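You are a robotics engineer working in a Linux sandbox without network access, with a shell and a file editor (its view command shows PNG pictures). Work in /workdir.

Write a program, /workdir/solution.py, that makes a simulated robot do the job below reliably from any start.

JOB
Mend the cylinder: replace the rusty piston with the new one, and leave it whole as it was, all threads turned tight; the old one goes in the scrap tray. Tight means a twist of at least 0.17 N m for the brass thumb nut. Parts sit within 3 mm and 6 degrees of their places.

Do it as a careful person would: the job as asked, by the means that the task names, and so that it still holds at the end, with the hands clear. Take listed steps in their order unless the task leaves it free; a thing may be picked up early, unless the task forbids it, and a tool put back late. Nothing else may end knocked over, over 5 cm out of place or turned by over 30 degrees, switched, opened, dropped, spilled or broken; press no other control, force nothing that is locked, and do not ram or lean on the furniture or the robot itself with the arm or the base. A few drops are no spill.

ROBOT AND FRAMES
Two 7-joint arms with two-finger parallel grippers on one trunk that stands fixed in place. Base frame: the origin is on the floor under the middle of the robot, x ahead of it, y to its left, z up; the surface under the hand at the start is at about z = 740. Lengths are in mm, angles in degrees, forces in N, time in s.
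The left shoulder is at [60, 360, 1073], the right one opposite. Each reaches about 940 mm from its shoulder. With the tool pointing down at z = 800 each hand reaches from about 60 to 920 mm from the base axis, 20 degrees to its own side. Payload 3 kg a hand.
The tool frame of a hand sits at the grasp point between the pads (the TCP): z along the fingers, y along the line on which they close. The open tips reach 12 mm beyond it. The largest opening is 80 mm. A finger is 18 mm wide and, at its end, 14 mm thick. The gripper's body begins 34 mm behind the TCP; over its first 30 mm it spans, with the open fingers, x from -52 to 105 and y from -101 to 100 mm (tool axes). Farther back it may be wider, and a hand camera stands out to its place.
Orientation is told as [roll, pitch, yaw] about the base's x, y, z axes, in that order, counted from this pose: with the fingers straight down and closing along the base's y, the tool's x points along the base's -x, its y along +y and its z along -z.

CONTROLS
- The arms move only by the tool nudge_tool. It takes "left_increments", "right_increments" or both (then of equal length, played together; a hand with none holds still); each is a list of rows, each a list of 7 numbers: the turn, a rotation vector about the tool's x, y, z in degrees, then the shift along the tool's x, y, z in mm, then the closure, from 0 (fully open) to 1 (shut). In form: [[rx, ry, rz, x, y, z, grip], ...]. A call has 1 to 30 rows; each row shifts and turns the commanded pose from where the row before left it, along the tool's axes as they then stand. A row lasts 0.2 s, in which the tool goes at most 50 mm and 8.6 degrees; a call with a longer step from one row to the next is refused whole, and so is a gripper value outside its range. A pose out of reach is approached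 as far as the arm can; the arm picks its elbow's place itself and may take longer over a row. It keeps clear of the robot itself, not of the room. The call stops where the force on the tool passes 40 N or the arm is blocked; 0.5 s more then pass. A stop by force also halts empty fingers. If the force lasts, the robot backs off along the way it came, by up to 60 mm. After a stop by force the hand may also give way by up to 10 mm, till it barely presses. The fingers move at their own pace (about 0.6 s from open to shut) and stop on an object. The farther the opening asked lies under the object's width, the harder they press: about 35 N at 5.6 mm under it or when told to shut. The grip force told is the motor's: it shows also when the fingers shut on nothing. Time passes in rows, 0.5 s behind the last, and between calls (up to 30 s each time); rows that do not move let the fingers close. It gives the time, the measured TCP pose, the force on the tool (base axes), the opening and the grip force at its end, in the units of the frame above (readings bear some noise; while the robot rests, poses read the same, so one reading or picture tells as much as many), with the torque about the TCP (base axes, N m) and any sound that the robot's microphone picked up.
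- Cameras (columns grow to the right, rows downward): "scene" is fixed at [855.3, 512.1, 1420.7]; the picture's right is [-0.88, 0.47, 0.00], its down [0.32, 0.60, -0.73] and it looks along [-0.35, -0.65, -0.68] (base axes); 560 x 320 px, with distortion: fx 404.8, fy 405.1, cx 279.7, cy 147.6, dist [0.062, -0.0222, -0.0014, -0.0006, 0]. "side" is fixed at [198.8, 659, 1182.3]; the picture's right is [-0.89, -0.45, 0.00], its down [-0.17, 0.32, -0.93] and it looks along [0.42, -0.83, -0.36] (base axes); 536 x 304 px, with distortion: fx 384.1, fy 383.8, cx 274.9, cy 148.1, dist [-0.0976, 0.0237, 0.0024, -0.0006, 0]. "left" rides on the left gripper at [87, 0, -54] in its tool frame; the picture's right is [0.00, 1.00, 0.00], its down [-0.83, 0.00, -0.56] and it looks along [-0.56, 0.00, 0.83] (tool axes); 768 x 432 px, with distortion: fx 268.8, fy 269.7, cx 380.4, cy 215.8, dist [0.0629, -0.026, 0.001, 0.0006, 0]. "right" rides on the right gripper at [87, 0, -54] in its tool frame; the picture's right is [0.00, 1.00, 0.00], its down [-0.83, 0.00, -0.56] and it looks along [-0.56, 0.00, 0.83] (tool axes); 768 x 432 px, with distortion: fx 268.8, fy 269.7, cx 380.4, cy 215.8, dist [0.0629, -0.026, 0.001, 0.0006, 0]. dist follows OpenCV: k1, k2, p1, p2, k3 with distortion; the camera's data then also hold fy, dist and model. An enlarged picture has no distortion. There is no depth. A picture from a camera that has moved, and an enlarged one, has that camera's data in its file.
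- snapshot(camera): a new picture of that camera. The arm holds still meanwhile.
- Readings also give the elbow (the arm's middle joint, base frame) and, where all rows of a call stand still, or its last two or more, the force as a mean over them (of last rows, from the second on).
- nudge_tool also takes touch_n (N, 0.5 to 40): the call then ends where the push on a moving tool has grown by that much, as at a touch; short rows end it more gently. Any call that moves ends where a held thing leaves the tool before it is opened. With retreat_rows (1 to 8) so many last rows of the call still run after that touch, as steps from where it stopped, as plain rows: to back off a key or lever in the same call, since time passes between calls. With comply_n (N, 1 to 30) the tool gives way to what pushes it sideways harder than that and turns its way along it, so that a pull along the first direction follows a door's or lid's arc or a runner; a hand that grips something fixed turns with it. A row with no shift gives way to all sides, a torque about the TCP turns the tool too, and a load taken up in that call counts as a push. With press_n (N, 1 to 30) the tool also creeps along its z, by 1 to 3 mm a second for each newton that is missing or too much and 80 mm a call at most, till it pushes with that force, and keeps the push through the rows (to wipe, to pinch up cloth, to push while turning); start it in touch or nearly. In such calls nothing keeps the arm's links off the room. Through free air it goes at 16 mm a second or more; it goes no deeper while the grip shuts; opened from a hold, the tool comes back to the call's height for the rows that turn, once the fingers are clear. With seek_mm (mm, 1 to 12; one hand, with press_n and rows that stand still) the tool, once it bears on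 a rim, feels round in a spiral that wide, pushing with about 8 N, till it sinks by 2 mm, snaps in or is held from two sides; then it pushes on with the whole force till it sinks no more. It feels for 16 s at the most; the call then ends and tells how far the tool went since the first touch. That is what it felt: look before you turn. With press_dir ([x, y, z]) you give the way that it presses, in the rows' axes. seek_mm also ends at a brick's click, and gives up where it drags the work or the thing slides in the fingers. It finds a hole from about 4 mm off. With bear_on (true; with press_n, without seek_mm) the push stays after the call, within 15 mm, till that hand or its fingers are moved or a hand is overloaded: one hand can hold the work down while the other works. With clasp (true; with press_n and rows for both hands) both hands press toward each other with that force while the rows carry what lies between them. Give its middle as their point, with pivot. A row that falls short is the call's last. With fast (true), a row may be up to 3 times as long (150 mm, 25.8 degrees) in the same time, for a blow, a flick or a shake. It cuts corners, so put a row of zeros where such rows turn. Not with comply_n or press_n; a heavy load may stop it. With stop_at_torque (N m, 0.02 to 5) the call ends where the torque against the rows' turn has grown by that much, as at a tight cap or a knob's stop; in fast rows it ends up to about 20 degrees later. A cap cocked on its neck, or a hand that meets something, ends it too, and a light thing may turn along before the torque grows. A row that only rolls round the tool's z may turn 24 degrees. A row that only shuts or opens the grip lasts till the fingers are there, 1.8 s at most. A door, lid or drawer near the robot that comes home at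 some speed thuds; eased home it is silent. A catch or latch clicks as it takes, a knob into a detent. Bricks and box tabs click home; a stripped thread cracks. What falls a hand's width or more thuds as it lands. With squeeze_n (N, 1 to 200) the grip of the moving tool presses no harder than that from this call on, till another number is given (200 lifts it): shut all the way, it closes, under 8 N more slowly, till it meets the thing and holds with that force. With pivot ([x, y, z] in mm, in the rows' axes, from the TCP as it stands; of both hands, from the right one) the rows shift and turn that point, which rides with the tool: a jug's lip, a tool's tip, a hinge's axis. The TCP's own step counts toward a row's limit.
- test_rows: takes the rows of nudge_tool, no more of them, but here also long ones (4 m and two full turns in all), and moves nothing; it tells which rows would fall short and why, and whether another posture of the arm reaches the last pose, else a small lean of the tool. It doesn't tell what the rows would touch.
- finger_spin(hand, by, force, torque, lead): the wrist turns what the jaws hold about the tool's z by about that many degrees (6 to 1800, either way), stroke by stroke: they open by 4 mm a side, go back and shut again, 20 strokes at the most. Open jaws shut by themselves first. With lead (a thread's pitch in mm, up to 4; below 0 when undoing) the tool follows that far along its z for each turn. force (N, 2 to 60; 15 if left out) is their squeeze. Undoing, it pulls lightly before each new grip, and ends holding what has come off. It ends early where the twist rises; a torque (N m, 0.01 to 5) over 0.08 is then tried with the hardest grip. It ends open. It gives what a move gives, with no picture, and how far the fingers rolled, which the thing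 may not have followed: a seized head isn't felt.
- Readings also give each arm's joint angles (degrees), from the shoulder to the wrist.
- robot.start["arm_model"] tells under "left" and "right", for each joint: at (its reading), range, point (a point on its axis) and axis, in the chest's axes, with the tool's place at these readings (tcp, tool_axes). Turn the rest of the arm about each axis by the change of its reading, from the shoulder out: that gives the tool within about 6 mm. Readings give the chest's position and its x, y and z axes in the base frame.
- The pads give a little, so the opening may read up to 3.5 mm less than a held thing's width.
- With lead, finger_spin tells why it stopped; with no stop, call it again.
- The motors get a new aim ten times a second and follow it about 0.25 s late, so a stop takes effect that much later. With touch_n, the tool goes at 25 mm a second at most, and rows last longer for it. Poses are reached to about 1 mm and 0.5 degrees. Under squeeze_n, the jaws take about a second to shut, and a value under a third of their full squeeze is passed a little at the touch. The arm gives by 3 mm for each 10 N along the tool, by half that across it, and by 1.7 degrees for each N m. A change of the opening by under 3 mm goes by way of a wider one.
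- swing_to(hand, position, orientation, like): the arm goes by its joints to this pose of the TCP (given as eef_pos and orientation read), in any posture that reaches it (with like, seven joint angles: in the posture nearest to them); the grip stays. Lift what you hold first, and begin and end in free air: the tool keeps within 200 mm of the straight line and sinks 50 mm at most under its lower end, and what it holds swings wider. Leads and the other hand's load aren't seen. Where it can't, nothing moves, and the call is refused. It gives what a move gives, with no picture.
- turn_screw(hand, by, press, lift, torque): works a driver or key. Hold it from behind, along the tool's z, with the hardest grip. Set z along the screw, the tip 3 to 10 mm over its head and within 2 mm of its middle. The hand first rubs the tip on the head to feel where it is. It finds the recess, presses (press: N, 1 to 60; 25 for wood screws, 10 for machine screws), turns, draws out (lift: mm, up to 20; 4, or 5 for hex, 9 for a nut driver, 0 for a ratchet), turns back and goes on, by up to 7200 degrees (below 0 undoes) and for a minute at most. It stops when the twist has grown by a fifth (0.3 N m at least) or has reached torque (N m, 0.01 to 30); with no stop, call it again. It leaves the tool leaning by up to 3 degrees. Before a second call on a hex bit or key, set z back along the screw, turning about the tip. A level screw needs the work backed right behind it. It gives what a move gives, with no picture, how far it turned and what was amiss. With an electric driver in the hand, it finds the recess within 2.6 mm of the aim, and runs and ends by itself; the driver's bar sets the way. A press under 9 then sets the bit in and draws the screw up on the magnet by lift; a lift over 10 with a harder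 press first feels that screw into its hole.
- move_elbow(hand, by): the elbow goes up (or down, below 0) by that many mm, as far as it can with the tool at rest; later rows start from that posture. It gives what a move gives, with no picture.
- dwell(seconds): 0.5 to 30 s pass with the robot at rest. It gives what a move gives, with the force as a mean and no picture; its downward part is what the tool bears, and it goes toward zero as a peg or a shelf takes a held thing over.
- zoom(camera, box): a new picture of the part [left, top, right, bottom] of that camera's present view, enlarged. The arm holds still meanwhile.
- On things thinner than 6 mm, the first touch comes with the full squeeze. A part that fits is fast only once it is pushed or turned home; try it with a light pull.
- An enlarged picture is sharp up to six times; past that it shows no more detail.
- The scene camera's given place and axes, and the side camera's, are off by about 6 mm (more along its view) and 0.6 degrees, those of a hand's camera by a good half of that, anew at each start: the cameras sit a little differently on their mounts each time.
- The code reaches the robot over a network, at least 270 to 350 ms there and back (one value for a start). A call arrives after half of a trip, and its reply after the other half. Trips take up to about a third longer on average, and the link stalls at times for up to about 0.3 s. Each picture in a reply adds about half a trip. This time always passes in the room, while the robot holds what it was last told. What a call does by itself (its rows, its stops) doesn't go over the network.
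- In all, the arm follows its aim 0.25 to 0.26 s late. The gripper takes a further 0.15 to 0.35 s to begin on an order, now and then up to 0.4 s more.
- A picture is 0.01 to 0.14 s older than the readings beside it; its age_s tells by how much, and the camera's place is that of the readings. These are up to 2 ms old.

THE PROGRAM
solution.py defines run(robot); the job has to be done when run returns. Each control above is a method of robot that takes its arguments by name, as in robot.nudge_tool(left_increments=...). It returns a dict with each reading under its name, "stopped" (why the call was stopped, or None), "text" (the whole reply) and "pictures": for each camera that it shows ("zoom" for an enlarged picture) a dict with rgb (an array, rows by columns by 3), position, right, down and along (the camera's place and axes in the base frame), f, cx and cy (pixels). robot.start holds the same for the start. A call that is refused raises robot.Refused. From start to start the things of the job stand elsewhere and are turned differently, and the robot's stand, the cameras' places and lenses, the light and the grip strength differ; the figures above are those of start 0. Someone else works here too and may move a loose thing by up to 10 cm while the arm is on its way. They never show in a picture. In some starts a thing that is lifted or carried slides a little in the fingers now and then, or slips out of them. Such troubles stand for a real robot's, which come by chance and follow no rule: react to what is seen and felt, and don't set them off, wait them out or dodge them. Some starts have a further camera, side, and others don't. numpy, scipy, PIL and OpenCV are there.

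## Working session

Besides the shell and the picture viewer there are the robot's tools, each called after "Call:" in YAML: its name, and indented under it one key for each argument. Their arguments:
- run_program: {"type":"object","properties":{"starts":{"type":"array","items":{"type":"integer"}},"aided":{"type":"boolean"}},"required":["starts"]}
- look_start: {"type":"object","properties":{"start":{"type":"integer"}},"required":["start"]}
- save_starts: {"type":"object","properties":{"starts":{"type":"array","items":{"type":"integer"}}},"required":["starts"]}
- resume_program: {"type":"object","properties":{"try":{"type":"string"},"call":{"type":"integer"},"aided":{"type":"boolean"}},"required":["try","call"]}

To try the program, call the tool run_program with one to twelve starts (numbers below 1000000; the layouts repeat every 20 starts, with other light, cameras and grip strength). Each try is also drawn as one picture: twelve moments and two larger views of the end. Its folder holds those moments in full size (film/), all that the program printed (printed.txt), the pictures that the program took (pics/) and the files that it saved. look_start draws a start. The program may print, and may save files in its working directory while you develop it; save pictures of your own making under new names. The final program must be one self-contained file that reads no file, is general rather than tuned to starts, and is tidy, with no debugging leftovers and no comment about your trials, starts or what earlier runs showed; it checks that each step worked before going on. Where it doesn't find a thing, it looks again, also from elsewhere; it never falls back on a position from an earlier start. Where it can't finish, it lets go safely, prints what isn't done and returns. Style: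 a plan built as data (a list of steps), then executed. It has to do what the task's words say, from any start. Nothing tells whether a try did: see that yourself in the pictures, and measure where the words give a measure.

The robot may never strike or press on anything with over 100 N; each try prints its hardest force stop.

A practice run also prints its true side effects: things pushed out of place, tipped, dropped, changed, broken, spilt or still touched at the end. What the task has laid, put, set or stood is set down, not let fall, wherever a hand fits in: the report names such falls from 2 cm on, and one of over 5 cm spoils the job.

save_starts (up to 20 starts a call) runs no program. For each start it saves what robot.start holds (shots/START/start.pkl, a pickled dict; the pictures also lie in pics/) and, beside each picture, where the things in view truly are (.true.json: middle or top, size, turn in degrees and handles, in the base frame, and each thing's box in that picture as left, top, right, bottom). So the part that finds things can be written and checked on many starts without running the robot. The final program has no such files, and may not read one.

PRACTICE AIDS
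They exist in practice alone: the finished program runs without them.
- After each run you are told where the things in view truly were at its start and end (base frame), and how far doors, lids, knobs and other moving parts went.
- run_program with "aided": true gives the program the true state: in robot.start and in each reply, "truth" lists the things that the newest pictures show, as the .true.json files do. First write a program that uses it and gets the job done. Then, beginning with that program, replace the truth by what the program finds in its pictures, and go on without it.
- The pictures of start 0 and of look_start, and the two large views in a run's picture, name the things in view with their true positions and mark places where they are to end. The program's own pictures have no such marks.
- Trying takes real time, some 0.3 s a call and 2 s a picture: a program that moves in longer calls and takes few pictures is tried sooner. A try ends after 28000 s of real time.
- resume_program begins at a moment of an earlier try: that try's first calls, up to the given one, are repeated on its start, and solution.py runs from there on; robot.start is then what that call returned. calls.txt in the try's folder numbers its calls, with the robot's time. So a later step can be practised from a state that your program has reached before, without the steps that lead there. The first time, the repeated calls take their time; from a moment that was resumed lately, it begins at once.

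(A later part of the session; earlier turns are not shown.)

View /workdir/my/t.png

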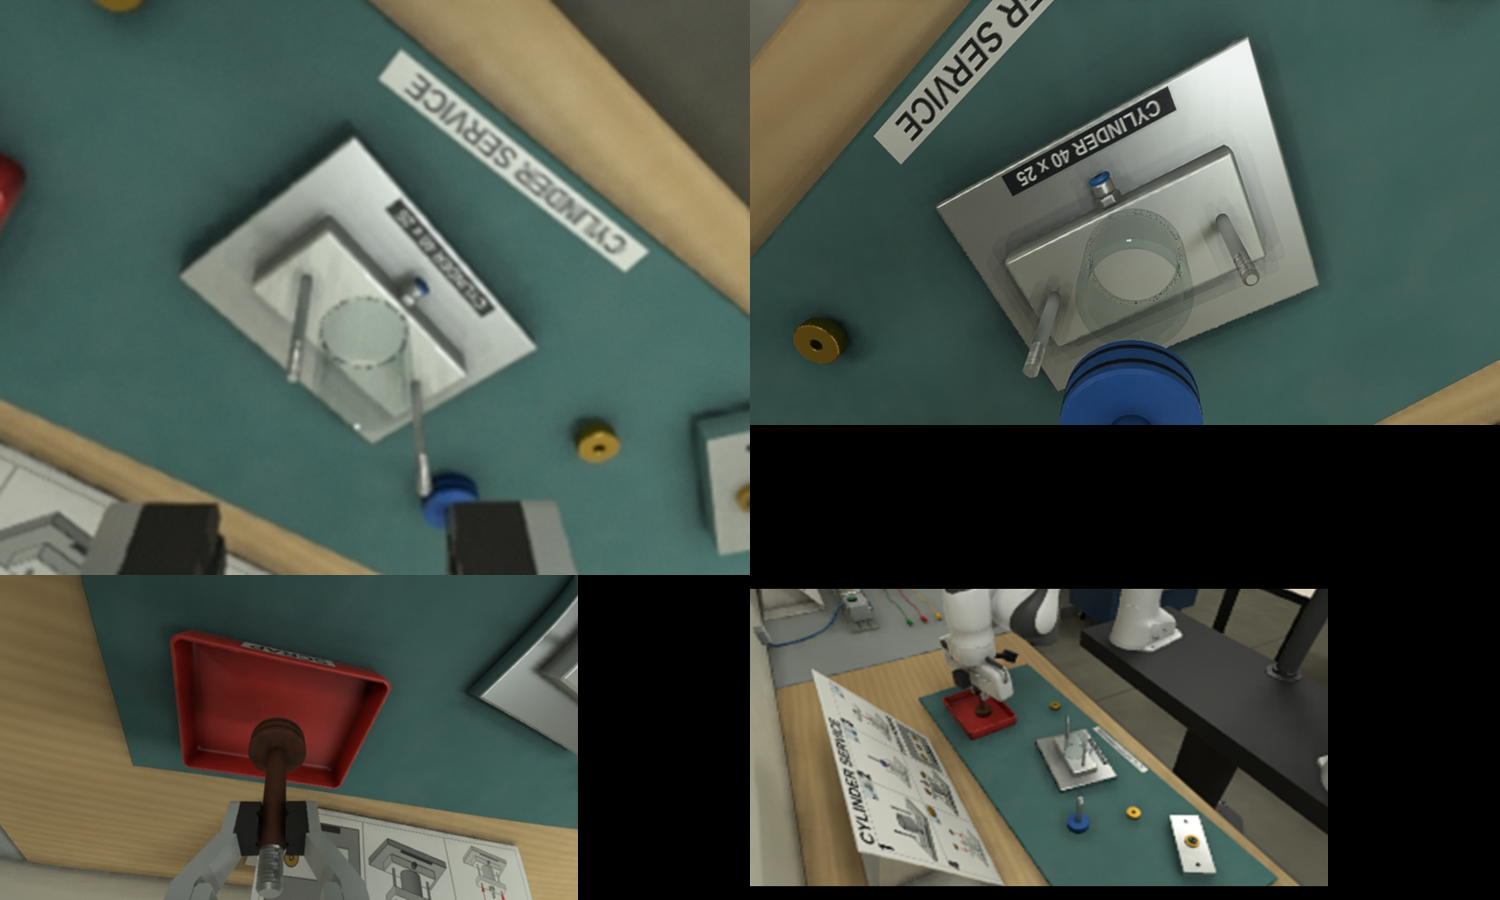

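```bash
cd /workdir; ls; wc -l src/*.py dev/*.py; cat src/p1.py src/p2.py
```

```text
build.py
dev
mont.py
my
pics
pv.py
runs
shots
solution.py
src
start0
t1.py
t2.py
t3.py
t4.py
t5.py
t6.py
t7.py
t8.py
t9.py
truth.py
  149 src/p1.py
  290 src/p2.py
  155 src/p3.py
  166 src/p4.py
  541 src/p5.py
   17 dev/e1.py
   16 dev/e2.py
   25 dev/e3.py
   13 dev/e4.py
   35 dev/e5.py
   19 dev/e6.py
  113 dev/harness.py
   39 dev/lib0.py
 1578 total
"""Mend the demonstration cylinder: swap its rusty piston for the new one.

The hand cameras are calibrated on the thumb nuts, every part is looked at
just before it is gripped or fitted, and every step checks its own result.
Lengths are in mm, angles in degrees; a pose is a 4 x 4 matrix in the base frame.
"""
from dataclasses import dataclass
from itertools import product

import cv2
import numpy as np
from scipy.ndimage import map_coordinates
from scipy.optimize import least_squares
from scipy.spatial.transform import Rotation


class Setback(Exception):
    """A step did not work out and may be tried again."""


# ---------------------------------------------------------------- geometry

def frame(shift=(0, 0, 0), turn=(0, 0, 0)):
    """The pose with this position and this rotation vector."""
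    pose = np.eye(4)
    pose[:3, :3] = cv2.Rodrigues(np.radians(np.array(turn, float)))[0]
    pose[:3, 3] = shift
    return pose


def upright(position, yaw=0.0):
    return frame(position, (0, 0, yaw))


def raised(pose, by):
    return frame((0, 0, by)) @ pose


def inverse(pose):
    return np.linalg.inv(pose)


def apply(pose, points):
    return np.asarray(points, float) @ pose[:3, :3].T + pose[:3, 3]


def turn_of(pose):
    return np.degrees(Rotation.from_matrix(pose[:3, :3]).as_rotvec())


def yaw_of(pose):
    return np.degrees(np.arctan2(-pose[0, 1], pose[1, 1]))


def tilt_of(pose):
    return np.degrees(np.arccos(np.clip(pose[2, 2], -1, 1)))


def apart(one, other):
    return np.linalg.norm(one[:3, 3] - other[:3, 3])


def nearest_angle(angle, to, period=360.0):
    return angle + period * round((to - angle) / period)


FINGERS_DOWN = np.diag([-1.0, 1.0, -1.0, 1.0])


def tool_pose(position, yaw, lean=0.0):
    """The tool pointing down; a positive lean swings the fingers away from the camera."""
    return upright(position, yaw) @ frame(turn=(0, -lean, 0)) @ FINGERS_DOWN


COMPASS = np.array([[np.cos(a), np.sin(a)] for a in np.radians(np.arange(0, 360, 5))])


def lathe(*profile):
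    """Points on a round body with these (radius, height) circles."""
    return np.concatenate([np.c_[r * COMPASS, np.full(len(COMPASS), z)] for r, z in profile])


def slab(half_x, half_y, heights, corner=0.0):
    """Points on a box with rounded upright edges."""
    ring = np.sign(COMPASS + 1e-9) * [half_x - corner, half_y - corner] + corner * COMPASS
    return np.concatenate([np.c_[ring, np.full(len(ring), z)] for z in heights])


# ---------------------------------------------------------------- the things of the job

@dataclass(frozen=True, eq=False)
class Kind:
    """A sort of thing; its origin is the middle of its foot."""
    colour: str
    hull: np.ndarray        # its coloured patch stays inside the outline of these points
    core: np.ndarray        # and covers the outline of these
    blocks: tuple           # (half x, half y, top) of the boxes that a hand must miss
    grip_height: float = 0.0
    width: float = 0.0      # between the jaws
    opening: float = 0.0    # of the jaws on their way to it
    leans: tuple = (0,)     # at which it may be gripped
    is_round: bool = True

    @property
    def middle(self):
        return (self.hull.min(0) + self.hull.max(0)) / 2


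NUT_RIM = ((11.8, 15.0), (12.4, 14.2))
BUSH_RIM = ((11.0, 26.0), (11.6, 25.2))
PISTON_HEAD = ((18.8, 0.0), (19.5, 0.8), (19.5, 16.2), (18.8, 17.0))
PISTON_LENGTH = 94.0
PISTON_BLOCKS = ((20, 20, 17), (6, 6, PISTON_LENGTH))
PISTON_LEANS = (0, 12, 24, -12)

NUT = Kind("brass", lathe(*NUT_RIM, (12.4, 3.5)), lathe(*NUT_RIM), ((13, 13, 15),), 15.0, 24.4, 33.0)
COVER = Kind("brass", lathe(*BUSH_RIM, (11.6, 20.0)), lathe(*BUSH_RIM), ((58, 25, 26),), 21.0, 49.6, 68.0,
             is_round=False)
NEW_PISTON = Kind("blue", lathe(*PISTON_HEAD), lathe(*PISTON_HEAD), PISTON_BLOCKS, 72.0, 11.4, 34.0, PISTON_LEANS)
RUSTY_PISTON = Kind("rust", lathe(*PISTON_HEAD, (6.0, 80.0)), lathe(*PISTON_HEAD, (6.0, 80.0)), PISTON_BLOCKS,
                    72.0, 11.4, 34.0, PISTON_LEANS)
TRAY_SHELL = np.r_[slab(77, 57, (0,), 10), slab(80, 60, (30,), 10)]
TRAY = Kind("red", TRAY_SHELL, TRAY_SHELL, ((80, 60, 30),), is_round=False)

BASE_PLATE = (80.0, 60.0, 14.5)     # half x, half y and height of the bare metal faces
COVER_PLATE = (58.0, 25.0, 20.0)
CYLINDER_BLOCKS = ((80, 60, 15), (58, 28, 82), (47, 4, 107))
STUD_OFFSET = 44.0                  # from the bore's axis, along the cylinder's x
NUT_SEAT, COVER_SEAT, PISTON_SEAT = 96.0, 76.0, 34.0
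BARREL_TOP, STUD_TOP, ROD_TOP = 82.0, 107.0, 128.0
TRAY_FLOOR = 4.0
THREAD_LENGTH, THREAD_PITCH = 6.0, 1.0
TABLE_LEVEL = 740.0
MAT_LEVEL = TABLE_LEVEL + 12.0
LEAFLET_GAP, LEAFLET_SLOPE, LEAFLET_TOP = 20.0, np.radians(26), 1005.0  # it leans back from behind the mat


@dataclass(eq=False)
class Thing:
    name: str
    kind: Kind
    seat: np.ndarray = None     # its place in the cylinder's frame
    entry: float = 0.0          # how far over that place it first meets the cylinder
    fitted: bool = False        # whether it is on the cylinder
    backed_off: float = 0.0     # how far up its thread it is
    pose: np.ndarray = None     # where it was last seen while loose
    sure: bool = False          # whether that pose was measured from close by


# ---------------------------------------------------------------- pictures

MAT_COLOUR = np.array([0.67, 1.0, 0.97])


@dataclass
class Patch:
    """A connected area of one colour, in undistorted picture coordinates at unit distance."""
    edge: np.ndarray
    middle: np.ndarray
    area: float


def middle_and_area(outline):
    """Of an outline given in thousandths."""
    moments = cv2.moments(outline)
    area = max(moments["m00"], 1e-9)
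    return np.array([moments["m10"], moments["m01"]]) / area / 1000, area / 1e6


def white_balance(picture, otherwise):
    """The gains that give the mat its own colour in this camera."""
    pixels = picture["rgb"].reshape(-1, 3).astype(float)
    r, g, b = pixels.T
    on_mat = (g - r > 0.1 * (g + r + 10)) & (abs(b - g) < 0.15 * (b + g + 10)) & (g > 30)
    if on_mat.mean() < 0.05:
        return otherwise
    seen = np.median(pixels[on_mat], axis=0)
    return MAT_COLOUR * seen[1] / seen


def camera_pose(picture):
    pose = frame(picture["position"])
    axes = np.array([picture["right"], picture["down"], picture["along"]]).T
    pose[:3, :3] = Rotation.from_matrix(axes).as_matrix()
    return pose


class Lens:
    def __init__(self, picture):
        self.focal = np.array([picture["f"], picture.get("fy", picture["f"])], float)
        self.centre = np.array([picture["cx"], picture["cy"]], float)
        self.bend = np.array(picture.get("dist", np.zeros(5)), float)
        self.size = np.array(picture["rgb"].shape[1::-1])

    def pixels(self, points):
        """Where points, given in the camera's frame, show; far outside if they do not."""
        x, y = (points[..., i] / np.maximum(points[..., 2], 1e-3) for i in (0, 1))
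        k1, k2, p1, p2, k3 = self.bend
        shrink = np.minimum(1.0, 2.0 / np.maximum(np.hypot(x, y), 1e-9))
        x, y = x * shrink, y * shrink
        rr = x * x + y * y
        radial = 1 + rr * (k1 + rr * (k2 + rr * k3))
        bent = np.stack([x * radial + 2 * p1 * x * y + p2 * (rr + 2 * x * x),
                         y * radial + 2 * p2 * x * y + p1 * (rr + 2 * y * y)], axis=-1)
        return bent / shrink[..., None] * self.focal + self.centre

    def rays(self, pixels):
        bent = (np.asarray(pixels, float) - self.centre) / self.focal
        return cv2.undistortPoints(bent.reshape(-1, 1, 2), np.eye(3), self.bend).reshape(-1, 2)


class View:
    """A picture, reduced to two colour contrasts, with the pose of its camera."""

    def __init__(self, picture, gains, correction=np.eye(4)):
        self.lens = Lens(picture)
        self.given = camera_pose(picture)
        self.pose = self.given @ correction
        r, g, b = cv2.split(cv2.GaussianBlur((picture["rgb"] * gains).astype(np.float32), (0, 0), 0.7))
        self.warm = (r - g) / (r + g + 10)
        self.yellow = (g - b) / (g + b + 10)
        self.light = g

    def mask(self, colour):
        warm, yellow = self.warm, self.yellow
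        return {
            "mat": lambda: (warm < -0.11) & (abs(yellow) < 0.1),
            "metal": lambda: (abs(warm + 0.01) < 0.07) & (abs(yellow) < 0.1),
            "brass": lambda: (yellow > 0.31) & (warm > -0.12) & (warm < 0.22),
            "blue": lambda: (yellow < -0.13) & (warm < -0.08),
            "red": lambda: warm > 0.33,
            "rust": lambda: (warm > 0.11) & (warm < 0.36) & (yellow > 0.04) & (yellow < 0.3) & (yellow < 1.4 * warm),
        }[colour]().astype(np.uint8)

    def sample(self, image, points, outside=np.nan):
        """The values of an image of this view at points in the room."""
        pixels = self.lens.pixels(apply(inverse(self.pose), points))
        return map_coordinates(image.astype(np.float32), [pixels[..., 1], pixels[..., 0]], order=1, cval=outside)

    def at_height(self, ray, height):
        direction = self.pose[:3, :3] @ [*ray, 1.0]
        return self.pose[:3, 3] + direction * (height - self.pose[2, 3]) / min(direction[2], -1e-3)

    def flattened(self, points):
        """Points in the room as undistorted picture coordinates."""
        local = apply(inverse(self.pose), points)
        return local[:, :2] / np.maximum(local[:, 2:], 1e-3)

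    def patches(self, colour, near):
        """The patches of a colour, with gaps and specks of 2 mm at the point `near` smoothed away."""
        scale = self.lens.focal[0] / max(apply(inverse(self.pose), near)[2], 60.0)
        brush = cv2.getStructuringElement(cv2.MORPH_ELLIPSE, (2 * int(1.2 * scale + 0.5) + 1,) * 2)
        mask = cv2.morphologyEx(self.mask(colour), cv2.MORPH_CLOSE, brush)
        mask = cv2.morphologyEx(mask, cv2.MORPH_OPEN, brush)
        found = []
        for contour in cv2.findContours(mask, cv2.RETR_EXTERNAL, cv2.CHAIN_APPROX_NONE)[0]:
            if len(contour) < 12:
                continue
            hull = cv2.convexHull(contour)
            points = contour[::max(1, len(contour) // 150), 0].astype(float)
            inside = np.all((points > 1) & (points < self.lens.size - 2), axis=1)
            outer = np.array([cv2.pointPolygonTest(hull, tuple(p), True) < 1 + 0.4 * scale for p in points])
            if (inside & outer).sum() < 8:
                continue
            points = points[inside & outer]
            outward = points - hull[:, 0].mean(0)
            points += 0.5 * outward / np.maximum(np.linalg.norm(outward, axis=1, keepdims=True), 1)
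            outline = self.lens.rays(hull[:, 0]).astype(np.float32) * 1000
            found.append(Patch(self.lens.rays(points), *middle_and_area(outline)))
        return found

    def silhouette(self, points):
        """The outline of points in the room, in thousandths of undistorted picture coordinates."""
        return cv2.convexHull(self.flattened(points).astype(np.float32) * 1000)

    def match(self, patch, kind, pose):
        """How many mm a patch lies from where a thing would show, and what share of its area it has."""
        middle, area = middle_and_area(self.silhouette(apply(pose, kind.hull)))
        depth = apply(inverse(self.pose) @ pose, kind.middle)[2]
        return np.linalg.norm(patch.middle - middle) * abs(depth), patch.area / area

    def patch_of(self, kind, pose, within):
        """The patch that shows a thing expected at this pose, or None."""
        matches = [(*self.match(patch, kind, pose), patch) for patch in self.patches(kind.colour, apply(pose, kind.middle))]
        matches = [(distance, patch) for distance, share, patch in matches if distance < within and 0.4 < share < 2.2]
        return min(matches, key=lambda match: match[0])[1] if matches else None

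    def sightings(self, kind, level):
        """Poses of all that could be this kind of thing standing at this level, with their patches."""
        found = [(upright(self.at_height(patch.middle, level + kind.middle[2]) - kind.middle), patch)
                 for patch in self.patches(kind.colour, self.at_height((0, 0), level))]
        return [(pose, patch) for pose, patch in found if 0.45 < self.match(patch, kind, pose)[1] < 2.0]


def outline_miss(camera, edge, kind, pose):
    """By what angle, in radians, each ray of a patch's edge misses the outline of a thing."""
    def beyond(points):
        local = apply(inverse(camera) @ pose, points)
        flat = local[:, :2] / np.maximum(local[:, 2:], 1.0)
        corners = flat[cv2.convexHull(flat.astype(np.float32), returnPoints=False)[:, 0]]
        normals = (np.roll(corners, -1, axis=0) - corners) @ [[0, -1], [1, 0]]
        normals /= np.linalg.norm(normals, axis=1, keepdims=True) + 1e-12
        return (edge @ normals.T - (corners * normals).sum(1)).max(1)
    return np.maximum(beyond(kind.hull), 0) + np.minimum(beyond(kind.core), 0)


def solve(misses, patches, spread, tolerance):
    """The values near zero that fit most misses to this tolerance, and the typical miss that is left.

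    Errors along an edge hang together, so a patch counts as eight measurements.
    """
    def descend(start, scale):
        def residuals(values):
            miss = misses(values * spread)
            softened = np.sign(miss) * scale * np.sqrt(np.log1p((miss / scale) ** 2))
            return np.r_[softened * np.sqrt(8 * patches / len(miss)) / tolerance, values]
        return least_squares(residuals, start, ftol=1e-3, xtol=1e-4, max_nfev=25)

    zero = np.zeros(len(spread))
    best = min((descend(start, tolerance) for start in (zero, descend(zero, 30 * tolerance).x)), key=lambda fit: fit.cost)
    return best.x * spread, np.percentile(abs(misses(best.x * spread)), 70)


def fit_outline(kind, seen, guess, spread, tolerance=0.3, pivot=None):
    """Fit a pose to (view, patch) pairs; gives it and the typical miss in mm.

    `spread` says how far it may stray from the guess: three shifts and three turns
    along the guess's own axes, about the pivot or the thing's middle; 0 holds one fast.
    """
    spread = np.array(spread, float)
    middle = frame(kind.middle if pivot is None else pivot)
    ranges = [apart(view.pose, guess @ frame(kind.middle)) for view, _ in seen]

    def pose_at(values):
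        change = np.zeros(6)
        change[spread > 0] = values
        return guess @ middle @ frame(change[:3], change[3:]) @ inverse(middle)

    def misses(values):
        return np.concatenate([distance * outline_miss(view.pose, patch.edge, kind, pose_at(values))
                               for (view, patch), distance in zip(seen, ranges)])

    values, miss = solve(misses, len(seen), spread[spread > 0], tolerance)
    return pose_at(values), miss


def fit_tumbled(kind, seen, guess):
    """The best fit of a round thing that may lie any way round, and its miss."""
    middle = frame(kind.middle)
    guesses = [guess @ middle @ frame(turn=(0, 0, yaw)) @ frame(turn=(0, tilt, 0)) @ inverse(middle)
               for yaw in range(0, 360, 60) for tilt in (40, 85)]
    return min((fit_outline(kind, seen, guess, (20, 20, 20, 60, 60, 0)) for guess in guesses), key=lambda fit: fit[1])


def fit_cameras(seen, cylinder):
    """Fit the cameras' mounting errors and the cylinder's pose to (camera, view, patch, nut) sightings."""
    cameras = sorted({camera for camera, *_ in seen})

    def unpack(values):
        corrections = {camera: frame(v[:3], v[3:]) for camera, v in zip(cameras, values[3:].reshape(-1, 6))}
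        return corrections, cylinder @ upright((*values[:2], 0), values[2])

    def misses(values):
        corrections, pose = unpack(values)
        return np.concatenate([apart(view.given, cylinder @ nut.seat)
                               * outline_miss(view.given @ corrections[camera], patch.edge[::3], NUT, pose @ nut.seat)
                               for camera, view, patch, nut in seen])

    values, miss = solve(misses, len(seen), np.array([15, 15, 3] + [4, 4, 4, 0.4, 0.4, 0.4] * len(cameras)), 0.2)
    return (*unpack(values), miss)


def crossing(seen):
    """The point nearest to the rays through the middles of (view, patch) pairs."""
    matrix, vector = np.zeros((3, 3)), np.zeros(3)
    for view, patch in seen:
        ray = view.pose[:3, :3] @ [*patch.middle, 1.0]
        across = np.eye(3) - np.outer(ray, ray) / (ray @ ray)
        matrix, vector = matrix + across, vector + across @ view.pose[:3, 3]
    return np.linalg.solve(matrix, vector)


def search_plate(view, plate, level, xs, ys):
    """The likeliest pose of a bare metal rectangle on the mat, and its score from 0 to 1."""
    half_x, half_y, top = plate
    cell = xs[1] - xs[0]
    points = np.stack([*np.meshgrid(xs, ys, indexing="ij"), np.full((len(xs), len(ys)), level + top)], axis=-1)
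    mat, metal = (view.sample(view.mask(colour), points, 0.0) for colour in ("mat", "metal"))
    count = int((np.hypot(half_x, half_y) + 12) / cell)
    u, v = np.meshgrid(*[np.arange(-count, count + 1) * cell] * 2, indexing="ij")
    best = (None, 0.0)
    for yaw in range(0, 180, 4):
        c, s = np.cos(np.radians(yaw)), np.sin(np.radians(yaw))
        out = np.maximum(abs(c * u + s * v) - half_x, abs(c * v - s * u) - half_y)
        inner, outer = ((ring / ring.sum()).astype(np.float32) for ring in ((out < 0) & (out > -10), (out > 0) & (out < 10)))
        score = (cv2.filter2D(metal - mat, -1, inner, borderType=cv2.BORDER_CONSTANT)
                 + cv2.filter2D(mat - metal, -1, outer, borderType=cv2.BORDER_CONSTANT)) / 2
        i, j = np.unravel_index(score.argmax(), score.shape)
        if score[i, j] > best[1]:
            best = (upright((xs[i], ys[j], level), yaw), float(score[i, j]))
    return best


def fit_plate(view, plate, guess, screen=None):
    """Fit an upright pose to the edges where a metal rectangle meets the mat; None if too few show.

    Edges behind or right beside the outline of the points `screen` do not count.
    """
    *half, top = plate
    spots, normals = [], []
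    for axis in (0, 1):
        along = np.arange(5 - half[1 - axis], half[1 - axis] - 4, 2.0)
        for sign in (-1, 1):
            spots += [np.roll([sign * half[axis], a], axis) for a in along]
            normals += [np.roll([sign, 0], axis)] * len(along)
    spots, normals = np.array(spots), np.array(normals, float)
    if screen is not None:
        outline = view.silhouette(screen)
        rays = view.flattened(apply(guess, np.c_[spots, np.full(len(spots), top)]))
        shown = [cv2.pointPolygonTest(outline, tuple(1000 * ray), True) < -35 for ray in rays]
        spots, normals = spots[shown], normals[shown]
    slopes = np.c_[normals, np.radians(spots[:, 0] * normals[:, 1] - spots[:, 1] * normals[:, 0]), np.ones(len(spots))]
    pose = guess
    for span in (9.0, 5.0, 3.5):
        lines = spots[:, None] + normals[:, None] * np.linspace(-span, span, 41)[:, None]
        warm = view.sample(view.warm, apply(pose, np.dstack([lines, np.full(lines.shape[:2], top)])))
        inner, outer = warm[:, :5].mean(1), warm[:, -5:].mean(1)
        clear = np.isfinite(warm).all(1) & (abs(inner + 0.01) < 0.065) & (outer < -0.12)
        if clear.sum() < 20:
            return None
        share = (warm[clear] - outer[clear, None]) / (inner - outer)[clear, None]
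        edge = span * (2 * np.clip((share - 0.3) / 0.4, 0, 1).mean(1) - 1)
        fit = least_squares(lambda v: np.r_[slopes[clear] @ v - edge, 3 * (v[3] - 0.3)], np.zeros(4),
                            loss="cauchy", f_scale=span / 12)
        pose = pose @ upright((*fit.x[:2], 0), fit.x[2])
    agreeing = abs(normals[clear][abs(fit.fun[:-1]) < 0.6]).sum(0)
    return pose if agreeing.min() >= 10 and agreeing.sum() >= 0.3 * len(spots) else None
```

```bash
cd /workdir; cat src/p3.py src/p4.py
```

```text
# ---------------------------------------------------------------- an arm

FINGER_LENGTH = 12.0        # beyond the TCP
WRIST_BEHIND, WRIST_ASIDE, WRIST_REACH = 207.0, 88.0, 700.0
ROLL_MIDDLE, ROLL_STROKE = -45.0, 288.0     # of the last joint


class Arm:
    """One arm with its gripper and hand camera."""

    def __init__(self, robot, name):
        self.robot, self.name = robot, name
        self.side = 1 if name == "right" else -1
        start = robot.start
        self.shoulder = np.add(start["chest position"], start["arm_model"][name]["point"][1])
        self.rest = tool_pose((350, -480 * self.side, 1100), 0)
        self.read(start)
        self.closure = 1 - min(self.opening, 80.0) / 80
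        picture = start["pictures"][name]
        self.lens, self.gains = Lens(picture), white_balance(picture, np.ones(3))
        self.mounts = [inverse(self.pose) @ camera_pose(picture)]
        self.correction = np.eye(4)     # of the camera's given pose
        self.held = None
        self.grip = None                # the held thing's pose in the tool's frame
        self.grip_seen = None           # the same as the camera last made it out

    def read(self, reply):
        def reading(key):
            return reply[f"{self.name}_{key}"]
        self.pose = frame(reading("eef_pos"))
        self.pose[:3, :3] = Rotation.from_euler("xyz", reading("orientation"), degrees=True).as_matrix()
        self.pose = self.pose @ FINGERS_DOWN
        self.force = np.array(reply.get(f"{self.name}_mean force", reading("ft_force")))
        self.twist = self.pose[:3, 2] @ reading("wrist_torque")
        self.opening = reading("opening")
        self.roll = reading("joint angles")[6]

    @property
    def mount(self):
        """The camera's given pose in the tool's frame, averaged over all looks."""
        return np.mean(self.mounts, axis=0)

    def look(self, points=None, margin=10.0):
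        """A view through the hand camera, enlarged round these points if any are given."""
        if points is None:
            picture = self.robot.snapshot(camera=self.name)["pictures"][self.name]
            self.gains = white_balance(picture, self.gains)
        else:
            local = apply(inverse(self.pose @ self.mount @ self.correction), points)
            pixels = self.lens.pixels(local)
            border = margin * self.lens.focal[0] / max(local[:, 2].min(), 50.0)
            low = np.clip(pixels.min(0) - border, 0, self.lens.size - 40)
            high = np.clip(pixels.max(0) + border, low + 38, self.lens.size - 1)
            picture = self.robot.zoom(camera=self.name, box=[int(v) for v in (*low, *high)])["pictures"]["zoom"]
        view = View(picture, self.gains, self.correction)
        self.mounts.append(inverse(self.pose) @ view.given)
        self.pose[:3, 3] = apply(view.given, inverse(self.mount)[:3, 3])
        return view

    def heading(self, pose):
        return np.degrees(np.arctan2(pose[1, 3] - self.shoulder[1], pose[0, 3] - self.shoulder[0]))

    def middle_yaw(self, pose):
        """The tool's yaw when it is at this place with the last joint in the middle of its range."""
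        return self.heading(pose) - self.side * ROLL_MIDDLE

    def yaw(self):
        """The tool's yaw, counted on through whole turns as the last joint has it."""
        return nearest_angle(yaw_of(self.pose), self.heading(self.pose) - self.side * self.roll)

    def roll_room(self, way):
        """How far the tool can still roll clockwise (way 1) or the other way (-1)."""
        return ROLL_STROKE / 2 + way * (self.yaw() - self.middle_yaw(self.pose))

    def overreach(self, pose):
        """By how many mm a pose lies beyond comfortable reach."""
        x, y, z = apply(inverse(pose), self.shoulder)
        return np.hypot(z + WRIST_BEHIND, np.hypot(x, y) - WRIST_ASIDE) - WRIST_REACH

    def row(self, turn=(0, 0, 0), shift=(0, 0, 0)):
        return [*map(float, turn), *map(float, shift), float(self.closure)]

    def jaw_rows(self, opening):
        self.closure = 1 - opening / 80
        return [self.row()]

    def roll_rows(self, angle, step=24.0):
        count = int(np.ceil(abs(angle) / step))
        return [self.row(turn=(0, 0, angle / count)) for _ in range(count)]

    def rows_through(self, targets, step):
        """Rows for straight moves from pose to pose; a wide turn goes the way that the last joint allows."""
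        poses, first = [self.pose], self.yaw()
        for target in targets:
            here = poses[-1]
            last = nearest_angle(yaw_of(target), first)
            if abs(last - first) > 5:
                last = nearest_angle(last, self.middle_yaw(target))
            lean = frame(turn=(0, 0, -first)) @ here
            change = turn_of(inverse(lean) @ frame(turn=(0, 0, -last)) @ target)
            angle = abs(last - first) + np.linalg.norm(change)
            count = max(1, int(np.ceil(max(apart(here, target) / step, angle / 8))))
            for share in np.arange(1, count + 1) / count:
                pose = frame(turn=(0, 0, first + share * (last - first))) @ lean @ frame(turn=share * change)
                pose[:3, 3] = here[:3, 3] + share * (target[:3, 3] - here[:3, 3])
                poses.append(pose)
            poses += poses[-1:] * (target is not targets[-1])
            first = last
        steps = [inverse(a) @ b for a, b in zip(poses, poses[1:])]
        return [self.row(turn_of(s), s[:3, 3]) for s in steps]

    def play(self, rows, **options):
        """Run rows; gives the reason if they were stopped. Notices a lost load."""
        stopped = None
        for first in range(0, len(rows), 30):
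            reply = self.robot.nudge_tool(**{f"{self.name}_increments": rows[first:first + 30]}, **options)
            self.read(reply)
            stopped = reply["stopped"]
            if stopped:
                break
        if self.held:
            self.held.pose = self.pose @ self.grip
            if self.opening < self.held.kind.width / 2:
                lost, self.held = self.held, None
                lost.sure = False
                raise Setback(f"the {lost.name} slipped out of the fingers")
        return stopped

    def set_jaws(self, opening, **options):
        self.play(self.jaw_rows(opening), **options)

    def move(self, *targets, step=35.0):
        """Move through free air."""
        stopped = self.play(self.rows_through(targets, step))
        if stopped or apart(self.pose, targets[-1]) > 12:
            raise Setback(f"the {self.name} arm did not get where it was going ({stopped})")

    def creep(self, target, force=6.0, step=5.0):
        """Move slowly until something is touched; gives whether it was."""
        return bool(self.play(self.rows_through([target], step), touch_n=force))

    def approach(self, target):
        """Creep to a pose where nothing should be in the way, and take out most of the error that is left."""
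        for share in (1.0, 0.7, 0.7):
            error = target[:3, 3] - self.pose[:3, 3]
            if np.linalg.norm(error * (1, 1, 0.6)) < 1.0 and np.linalg.norm(turn_of(inverse(self.pose) @ target)) < 1.0:
                break
            if self.creep(frame((share - 1) * error) @ target):
                raise Setback(f"something is in the way of the {self.name} hand")

    def rise(self, height):
        if self.pose[2, 3] < height - 3:
            self.move(raised(self.pose, height - self.pose[2, 3]), step=20.0)


# ---------------------------------------------------------------- the bench

CELL = 4.0
GRID_X, GRID_Y = np.arange(200, 1050, CELL), np.arange(-750, 750, CELL)
GRID = np.stack(np.meshgrid(GRID_X, GRID_Y, [MAT_LEVEL], indexing="ij"), axis=-1)[:, :, 0]
HAND_RADIUS = 146.0     # swept by the gripper's body as it rolls
BODY_BEHIND = 34.0


def hand_boxes(opening):
    """The hand as boxes in the tool's frame: lowest and highest corner of each."""
    tips, links = opening / 2 + 16, opening / 2 + 32
    return np.array([[(-10, -tips, -12), (10, tips, FINGER_LENGTH)],
                     [(-14, -links, -BODY_BEHIND), (14, links, -12)],
                     [(-52, -101, -200), (105, 101, -BODY_BEHIND)]])


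def block_points(blocks):
    """Points all over the tops of (half x, half y, top) boxes."""
    def across(half):
        return np.linspace(-half, half, int(half / 6) + 2)
    return np.array([(x, y, top) for half_x, half_y, top in blocks for x in across(half_x) for y in across(half_y)])


class Bench:
    """What is known of the things on the table."""

    def __init__(self):
        self.nuts = [Thing(name, NUT, frame((side * STUD_OFFSET, 0, NUT_SEAT)), STUD_TOP - NUT_SEAT, True)
                     for name, side in (("first nut", -1), ("second nut", 1))]
        self.tray = Thing("scrap tray", TRAY)
        self.things = {thing.name: thing for thing in (
            *self.nuts, self.tray,
            Thing("cover", COVER, frame((0, 0, COVER_SEAT)), ROD_TOP - COVER_SEAT, True),
            Thing("rusty piston", RUSTY_PISTON, frame((0, 0, PISTON_SEAT)), BARREL_TOP - PISTON_SEAT, True),
            Thing("new piston", NEW_PISTON, frame((0, 0, PISTON_SEAT)), BARREL_TOP - PISTON_SEAT))}
        self.cylinder = None
        self.mat_seen = np.zeros(GRID.shape[:2], np.uint8)
        self.mat, self.mat_half = None, None    # its x points away from the robot
        self.room = None                        # distance from each grid point to what is not bare mat

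    def pose_of(self, thing):
        return raised(self.cylinder @ thing.seat, thing.backed_off) if thing.fitted else thing.pose

    def note_mat(self, view):
        """Take in where a view shows bare mat."""
        bare = view.sample(view.mask("mat"), GRID, 0.0) > 0.5
        bare = cv2.morphologyEx(bare.astype(np.uint8), cv2.MORPH_OPEN, np.ones((7, 7), np.uint8))
        self.room = CELL * cv2.distanceTransform(bare, cv2.DIST_L2, 5)
        self.mat_seen |= bare
        count, labels, stats, _ = cv2.connectedComponentsWithStats(self.mat_seen)
        pieces = [i for i in range(1, count) if stats[i, cv2.CC_STAT_AREA] * CELL ** 2 > 10000]
        if not pieces:
            raise Setback("the mat is not in sight")
        points = GRID[np.isin(labels, pieces)][:, :2]
        middle, _, angle = cv2.minAreaRect(points.astype(np.float32))
        self.mat = upright((*middle, MAT_LEVEL), nearest_angle(angle, 0, 90))
        self.mat_half = abs((points - middle) @ self.mat[:2, :2]).max(0)

    def beyond_mat(self, pose):
        return (abs((inverse(self.mat) @ pose)[:2, 3]) - self.mat_half).max()

    def in_tray(self, pose, margin=0.0):
        return bool(np.all(abs((inverse(self.tray.pose) @ pose)[:2, 3]) < np.array(TRAY.blocks[0][:2]) - margin))

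    def take_in(self, view, held):
        """Bring everything up to date from a wide view; gives the loose things that it shows."""
        self.note_mat(view)
        self.note_cylinder(view, 4.0)
        if self.cylinder is None:
            return []
        return [thing for thing in self.things.values()
                if not thing.fitted and thing is not held and self.note_thing(view, thing)]

    def note_cylinder(self, view, tolerance):
        """Check the cylinder's place by its base plate and follow it if it has moved; gives whether it was seen."""
        def fit(guess):
            cover = self.things["cover"]
            where = guess @ cover.seat if cover.fitted else cover.pose
            return fit_plate(view, BASE_PLATE, guess, apply(where, slab(*COVER_PLATE[:2], (6, COVER_PLATE[2]))))

        pose = None if self.cylinder is None else fit(self.cylinder)
        if pose is None:
            pose, score = search_plate(view, BASE_PLATE, MAT_LEVEL, GRID_X, GRID_Y)
            pose = fit(pose) if score > 0.5 else None
        if pose is None:
            return False
        if self.cylinder is None:
            self.cylinder = pose
        pose = upright(pose[:3, 3], nearest_angle(yaw_of(pose), yaw_of(self.cylinder), 180))
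        if max(apart(pose @ nut.seat, self.cylinder @ nut.seat) for nut in self.nuts) > tolerance:
            self.cylinder = pose
        return True

    def note_thing(self, view, thing):
        """Follow a loose thing to the nearest patch that could be it; gives whether there is one."""
        kind = thing.kind
        if thing.pose is not None and view.patch_of(kind, thing.pose, 8.0):
            return True
        taken = [view.patch_of(other.kind, self.pose_of(other), 10.0) for other in self.things.values()
                 if other is not thing and other.kind.colour == kind.colour and self.pose_of(other) is not None]
        found = [(pose, patch) for pose, patch in view.sightings(kind, MAT_LEVEL)
                 if self.beyond_mat(pose) < 70
                 and not any(other and np.linalg.norm(other.middle - patch.middle) < 0.02 for other in taken)]
        if kind is TRAY:
            fits = [fit_outline(kind, [(view, patch)], pose @ upright((0, 0, 0), yaw), (50, 50, 0, 0, 0, 90), 1.0)
                    for pose, patch in found for yaw in (0, 60, 120)]
            poses = [pose for pose, miss in sorted(fits, key=lambda fit: fit[1])[:1] if miss < 8]
        elif kind is COVER:
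            poses = [self.cover_round(view, pose, thing.pose) for pose, _ in found]
            poses = [pose for pose in poses if pose is not None]
        else:
            poses = [pose for pose, _ in found]
        if not poses:
            return False
        thing.pose = min(poses, key=lambda pose: self.beyond_mat(pose) if thing.pose is None else apart(pose, thing.pose))
        thing.sure = kind is TRAY
        return True

    @staticmethod
    def cover_round(view, bush, before):
        """The cover's pose if its plate shows round this bush, else None."""
        xs, ys = (bush[i, 3] + np.arange(-90, 90, 2.0) for i in (0, 1))
        pose, score = search_plate(view, COVER_PLATE, MAT_LEVEL, xs, ys)
        if score < 0.55 or apart(pose, bush) > 15:
            return None
        return upright(pose[:3, 3], nearest_angle(yaw_of(pose), yaw_of(before), 180))

    def before_leaflet(self, points):
        """How far points are, along the table, from where the leaflet may lean."""
        local = apply(inverse(self.mat), points)
        return self.mat_half[0] + LEAFLET_GAP + (points[..., 2] - TABLE_LEVEL) * np.tan(LEAFLET_SLOPE) - local[..., 0]

    def free_height(self, pose, load=0.0):
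        """The height from which a hand with a load this deep can go and turn anywhere near this place."""
        over_cylinder = MAT_LEVEL + ROD_TOP + 18 + max(load, FINGER_LENGTH)
        gap = self.before_leaflet(np.array([*pose[:2, 3], over_cylinder + BODY_BEHIND])) - HAND_RADIUS - 10
        return over_cylinder + np.clip(-gap / np.tan(LEAFLET_SLOPE), 0, max(0, LEAFLET_TOP - over_cylinder - 15))

    def obstacles(self, but, at_cylinder):
        """Points on all that a hand must miss as it handles a thing."""
        bodies = [(thing.kind.blocks, self.pose_of(thing)) for thing in self.things.values()
                  if thing is not but and self.pose_of(thing) is not None and not (thing.fitted and at_cylinder)]
        if not at_cylinder:
            bodies.append((CYLINDER_BLOCKS, self.cylinder))
        return np.concatenate([apply(pose, block_points(blocks)) for blocks, pose in bodies])

    def clearance(self, tool, opening, obstacles):
        """The smallest gap between the hand and the obstacles, the leaflet or the mat."""
        boxes = hand_boxes(opening)
        local = apply(inverse(tool), obstacles)[:, None]
        gap = np.maximum(boxes[:, 0] - local, local - boxes[:, 1]).max(2).min()
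        corners = apply(tool, [corner for box in boxes for corner in product(*box.T)])
        return min(gap, self.before_leaflet(corners).min(), corners[-8:, 2].min() - MAT_LEVEL)

    def parking(self, thing, arms):
        """Poses on bare mat for a thing: roomy, near the cylinder and in reach of both arms if that can be."""
        radius = np.hypot(*thing.kind.blocks[0][:2])
        spots, room = GRID[::5, ::5].reshape(-1, 3), self.room[::5, ::5].ravel()
        spots, room = spots[room > radius + 12], room[room > radius + 12]
        far = np.max([np.linalg.norm((spots - arm.shoulder)[:, :2], axis=1) for arm in arms], axis=0)
        score = (abs(np.linalg.norm(spots - self.cylinder[:3, 3], axis=1) - 180)
                 + 3 * np.maximum(0, radius + 45 - room) + 0.7 * np.maximum(0, far - 740))
        return [upright(spot) for spot in spots[np.argsort(score)[:40]]]
```

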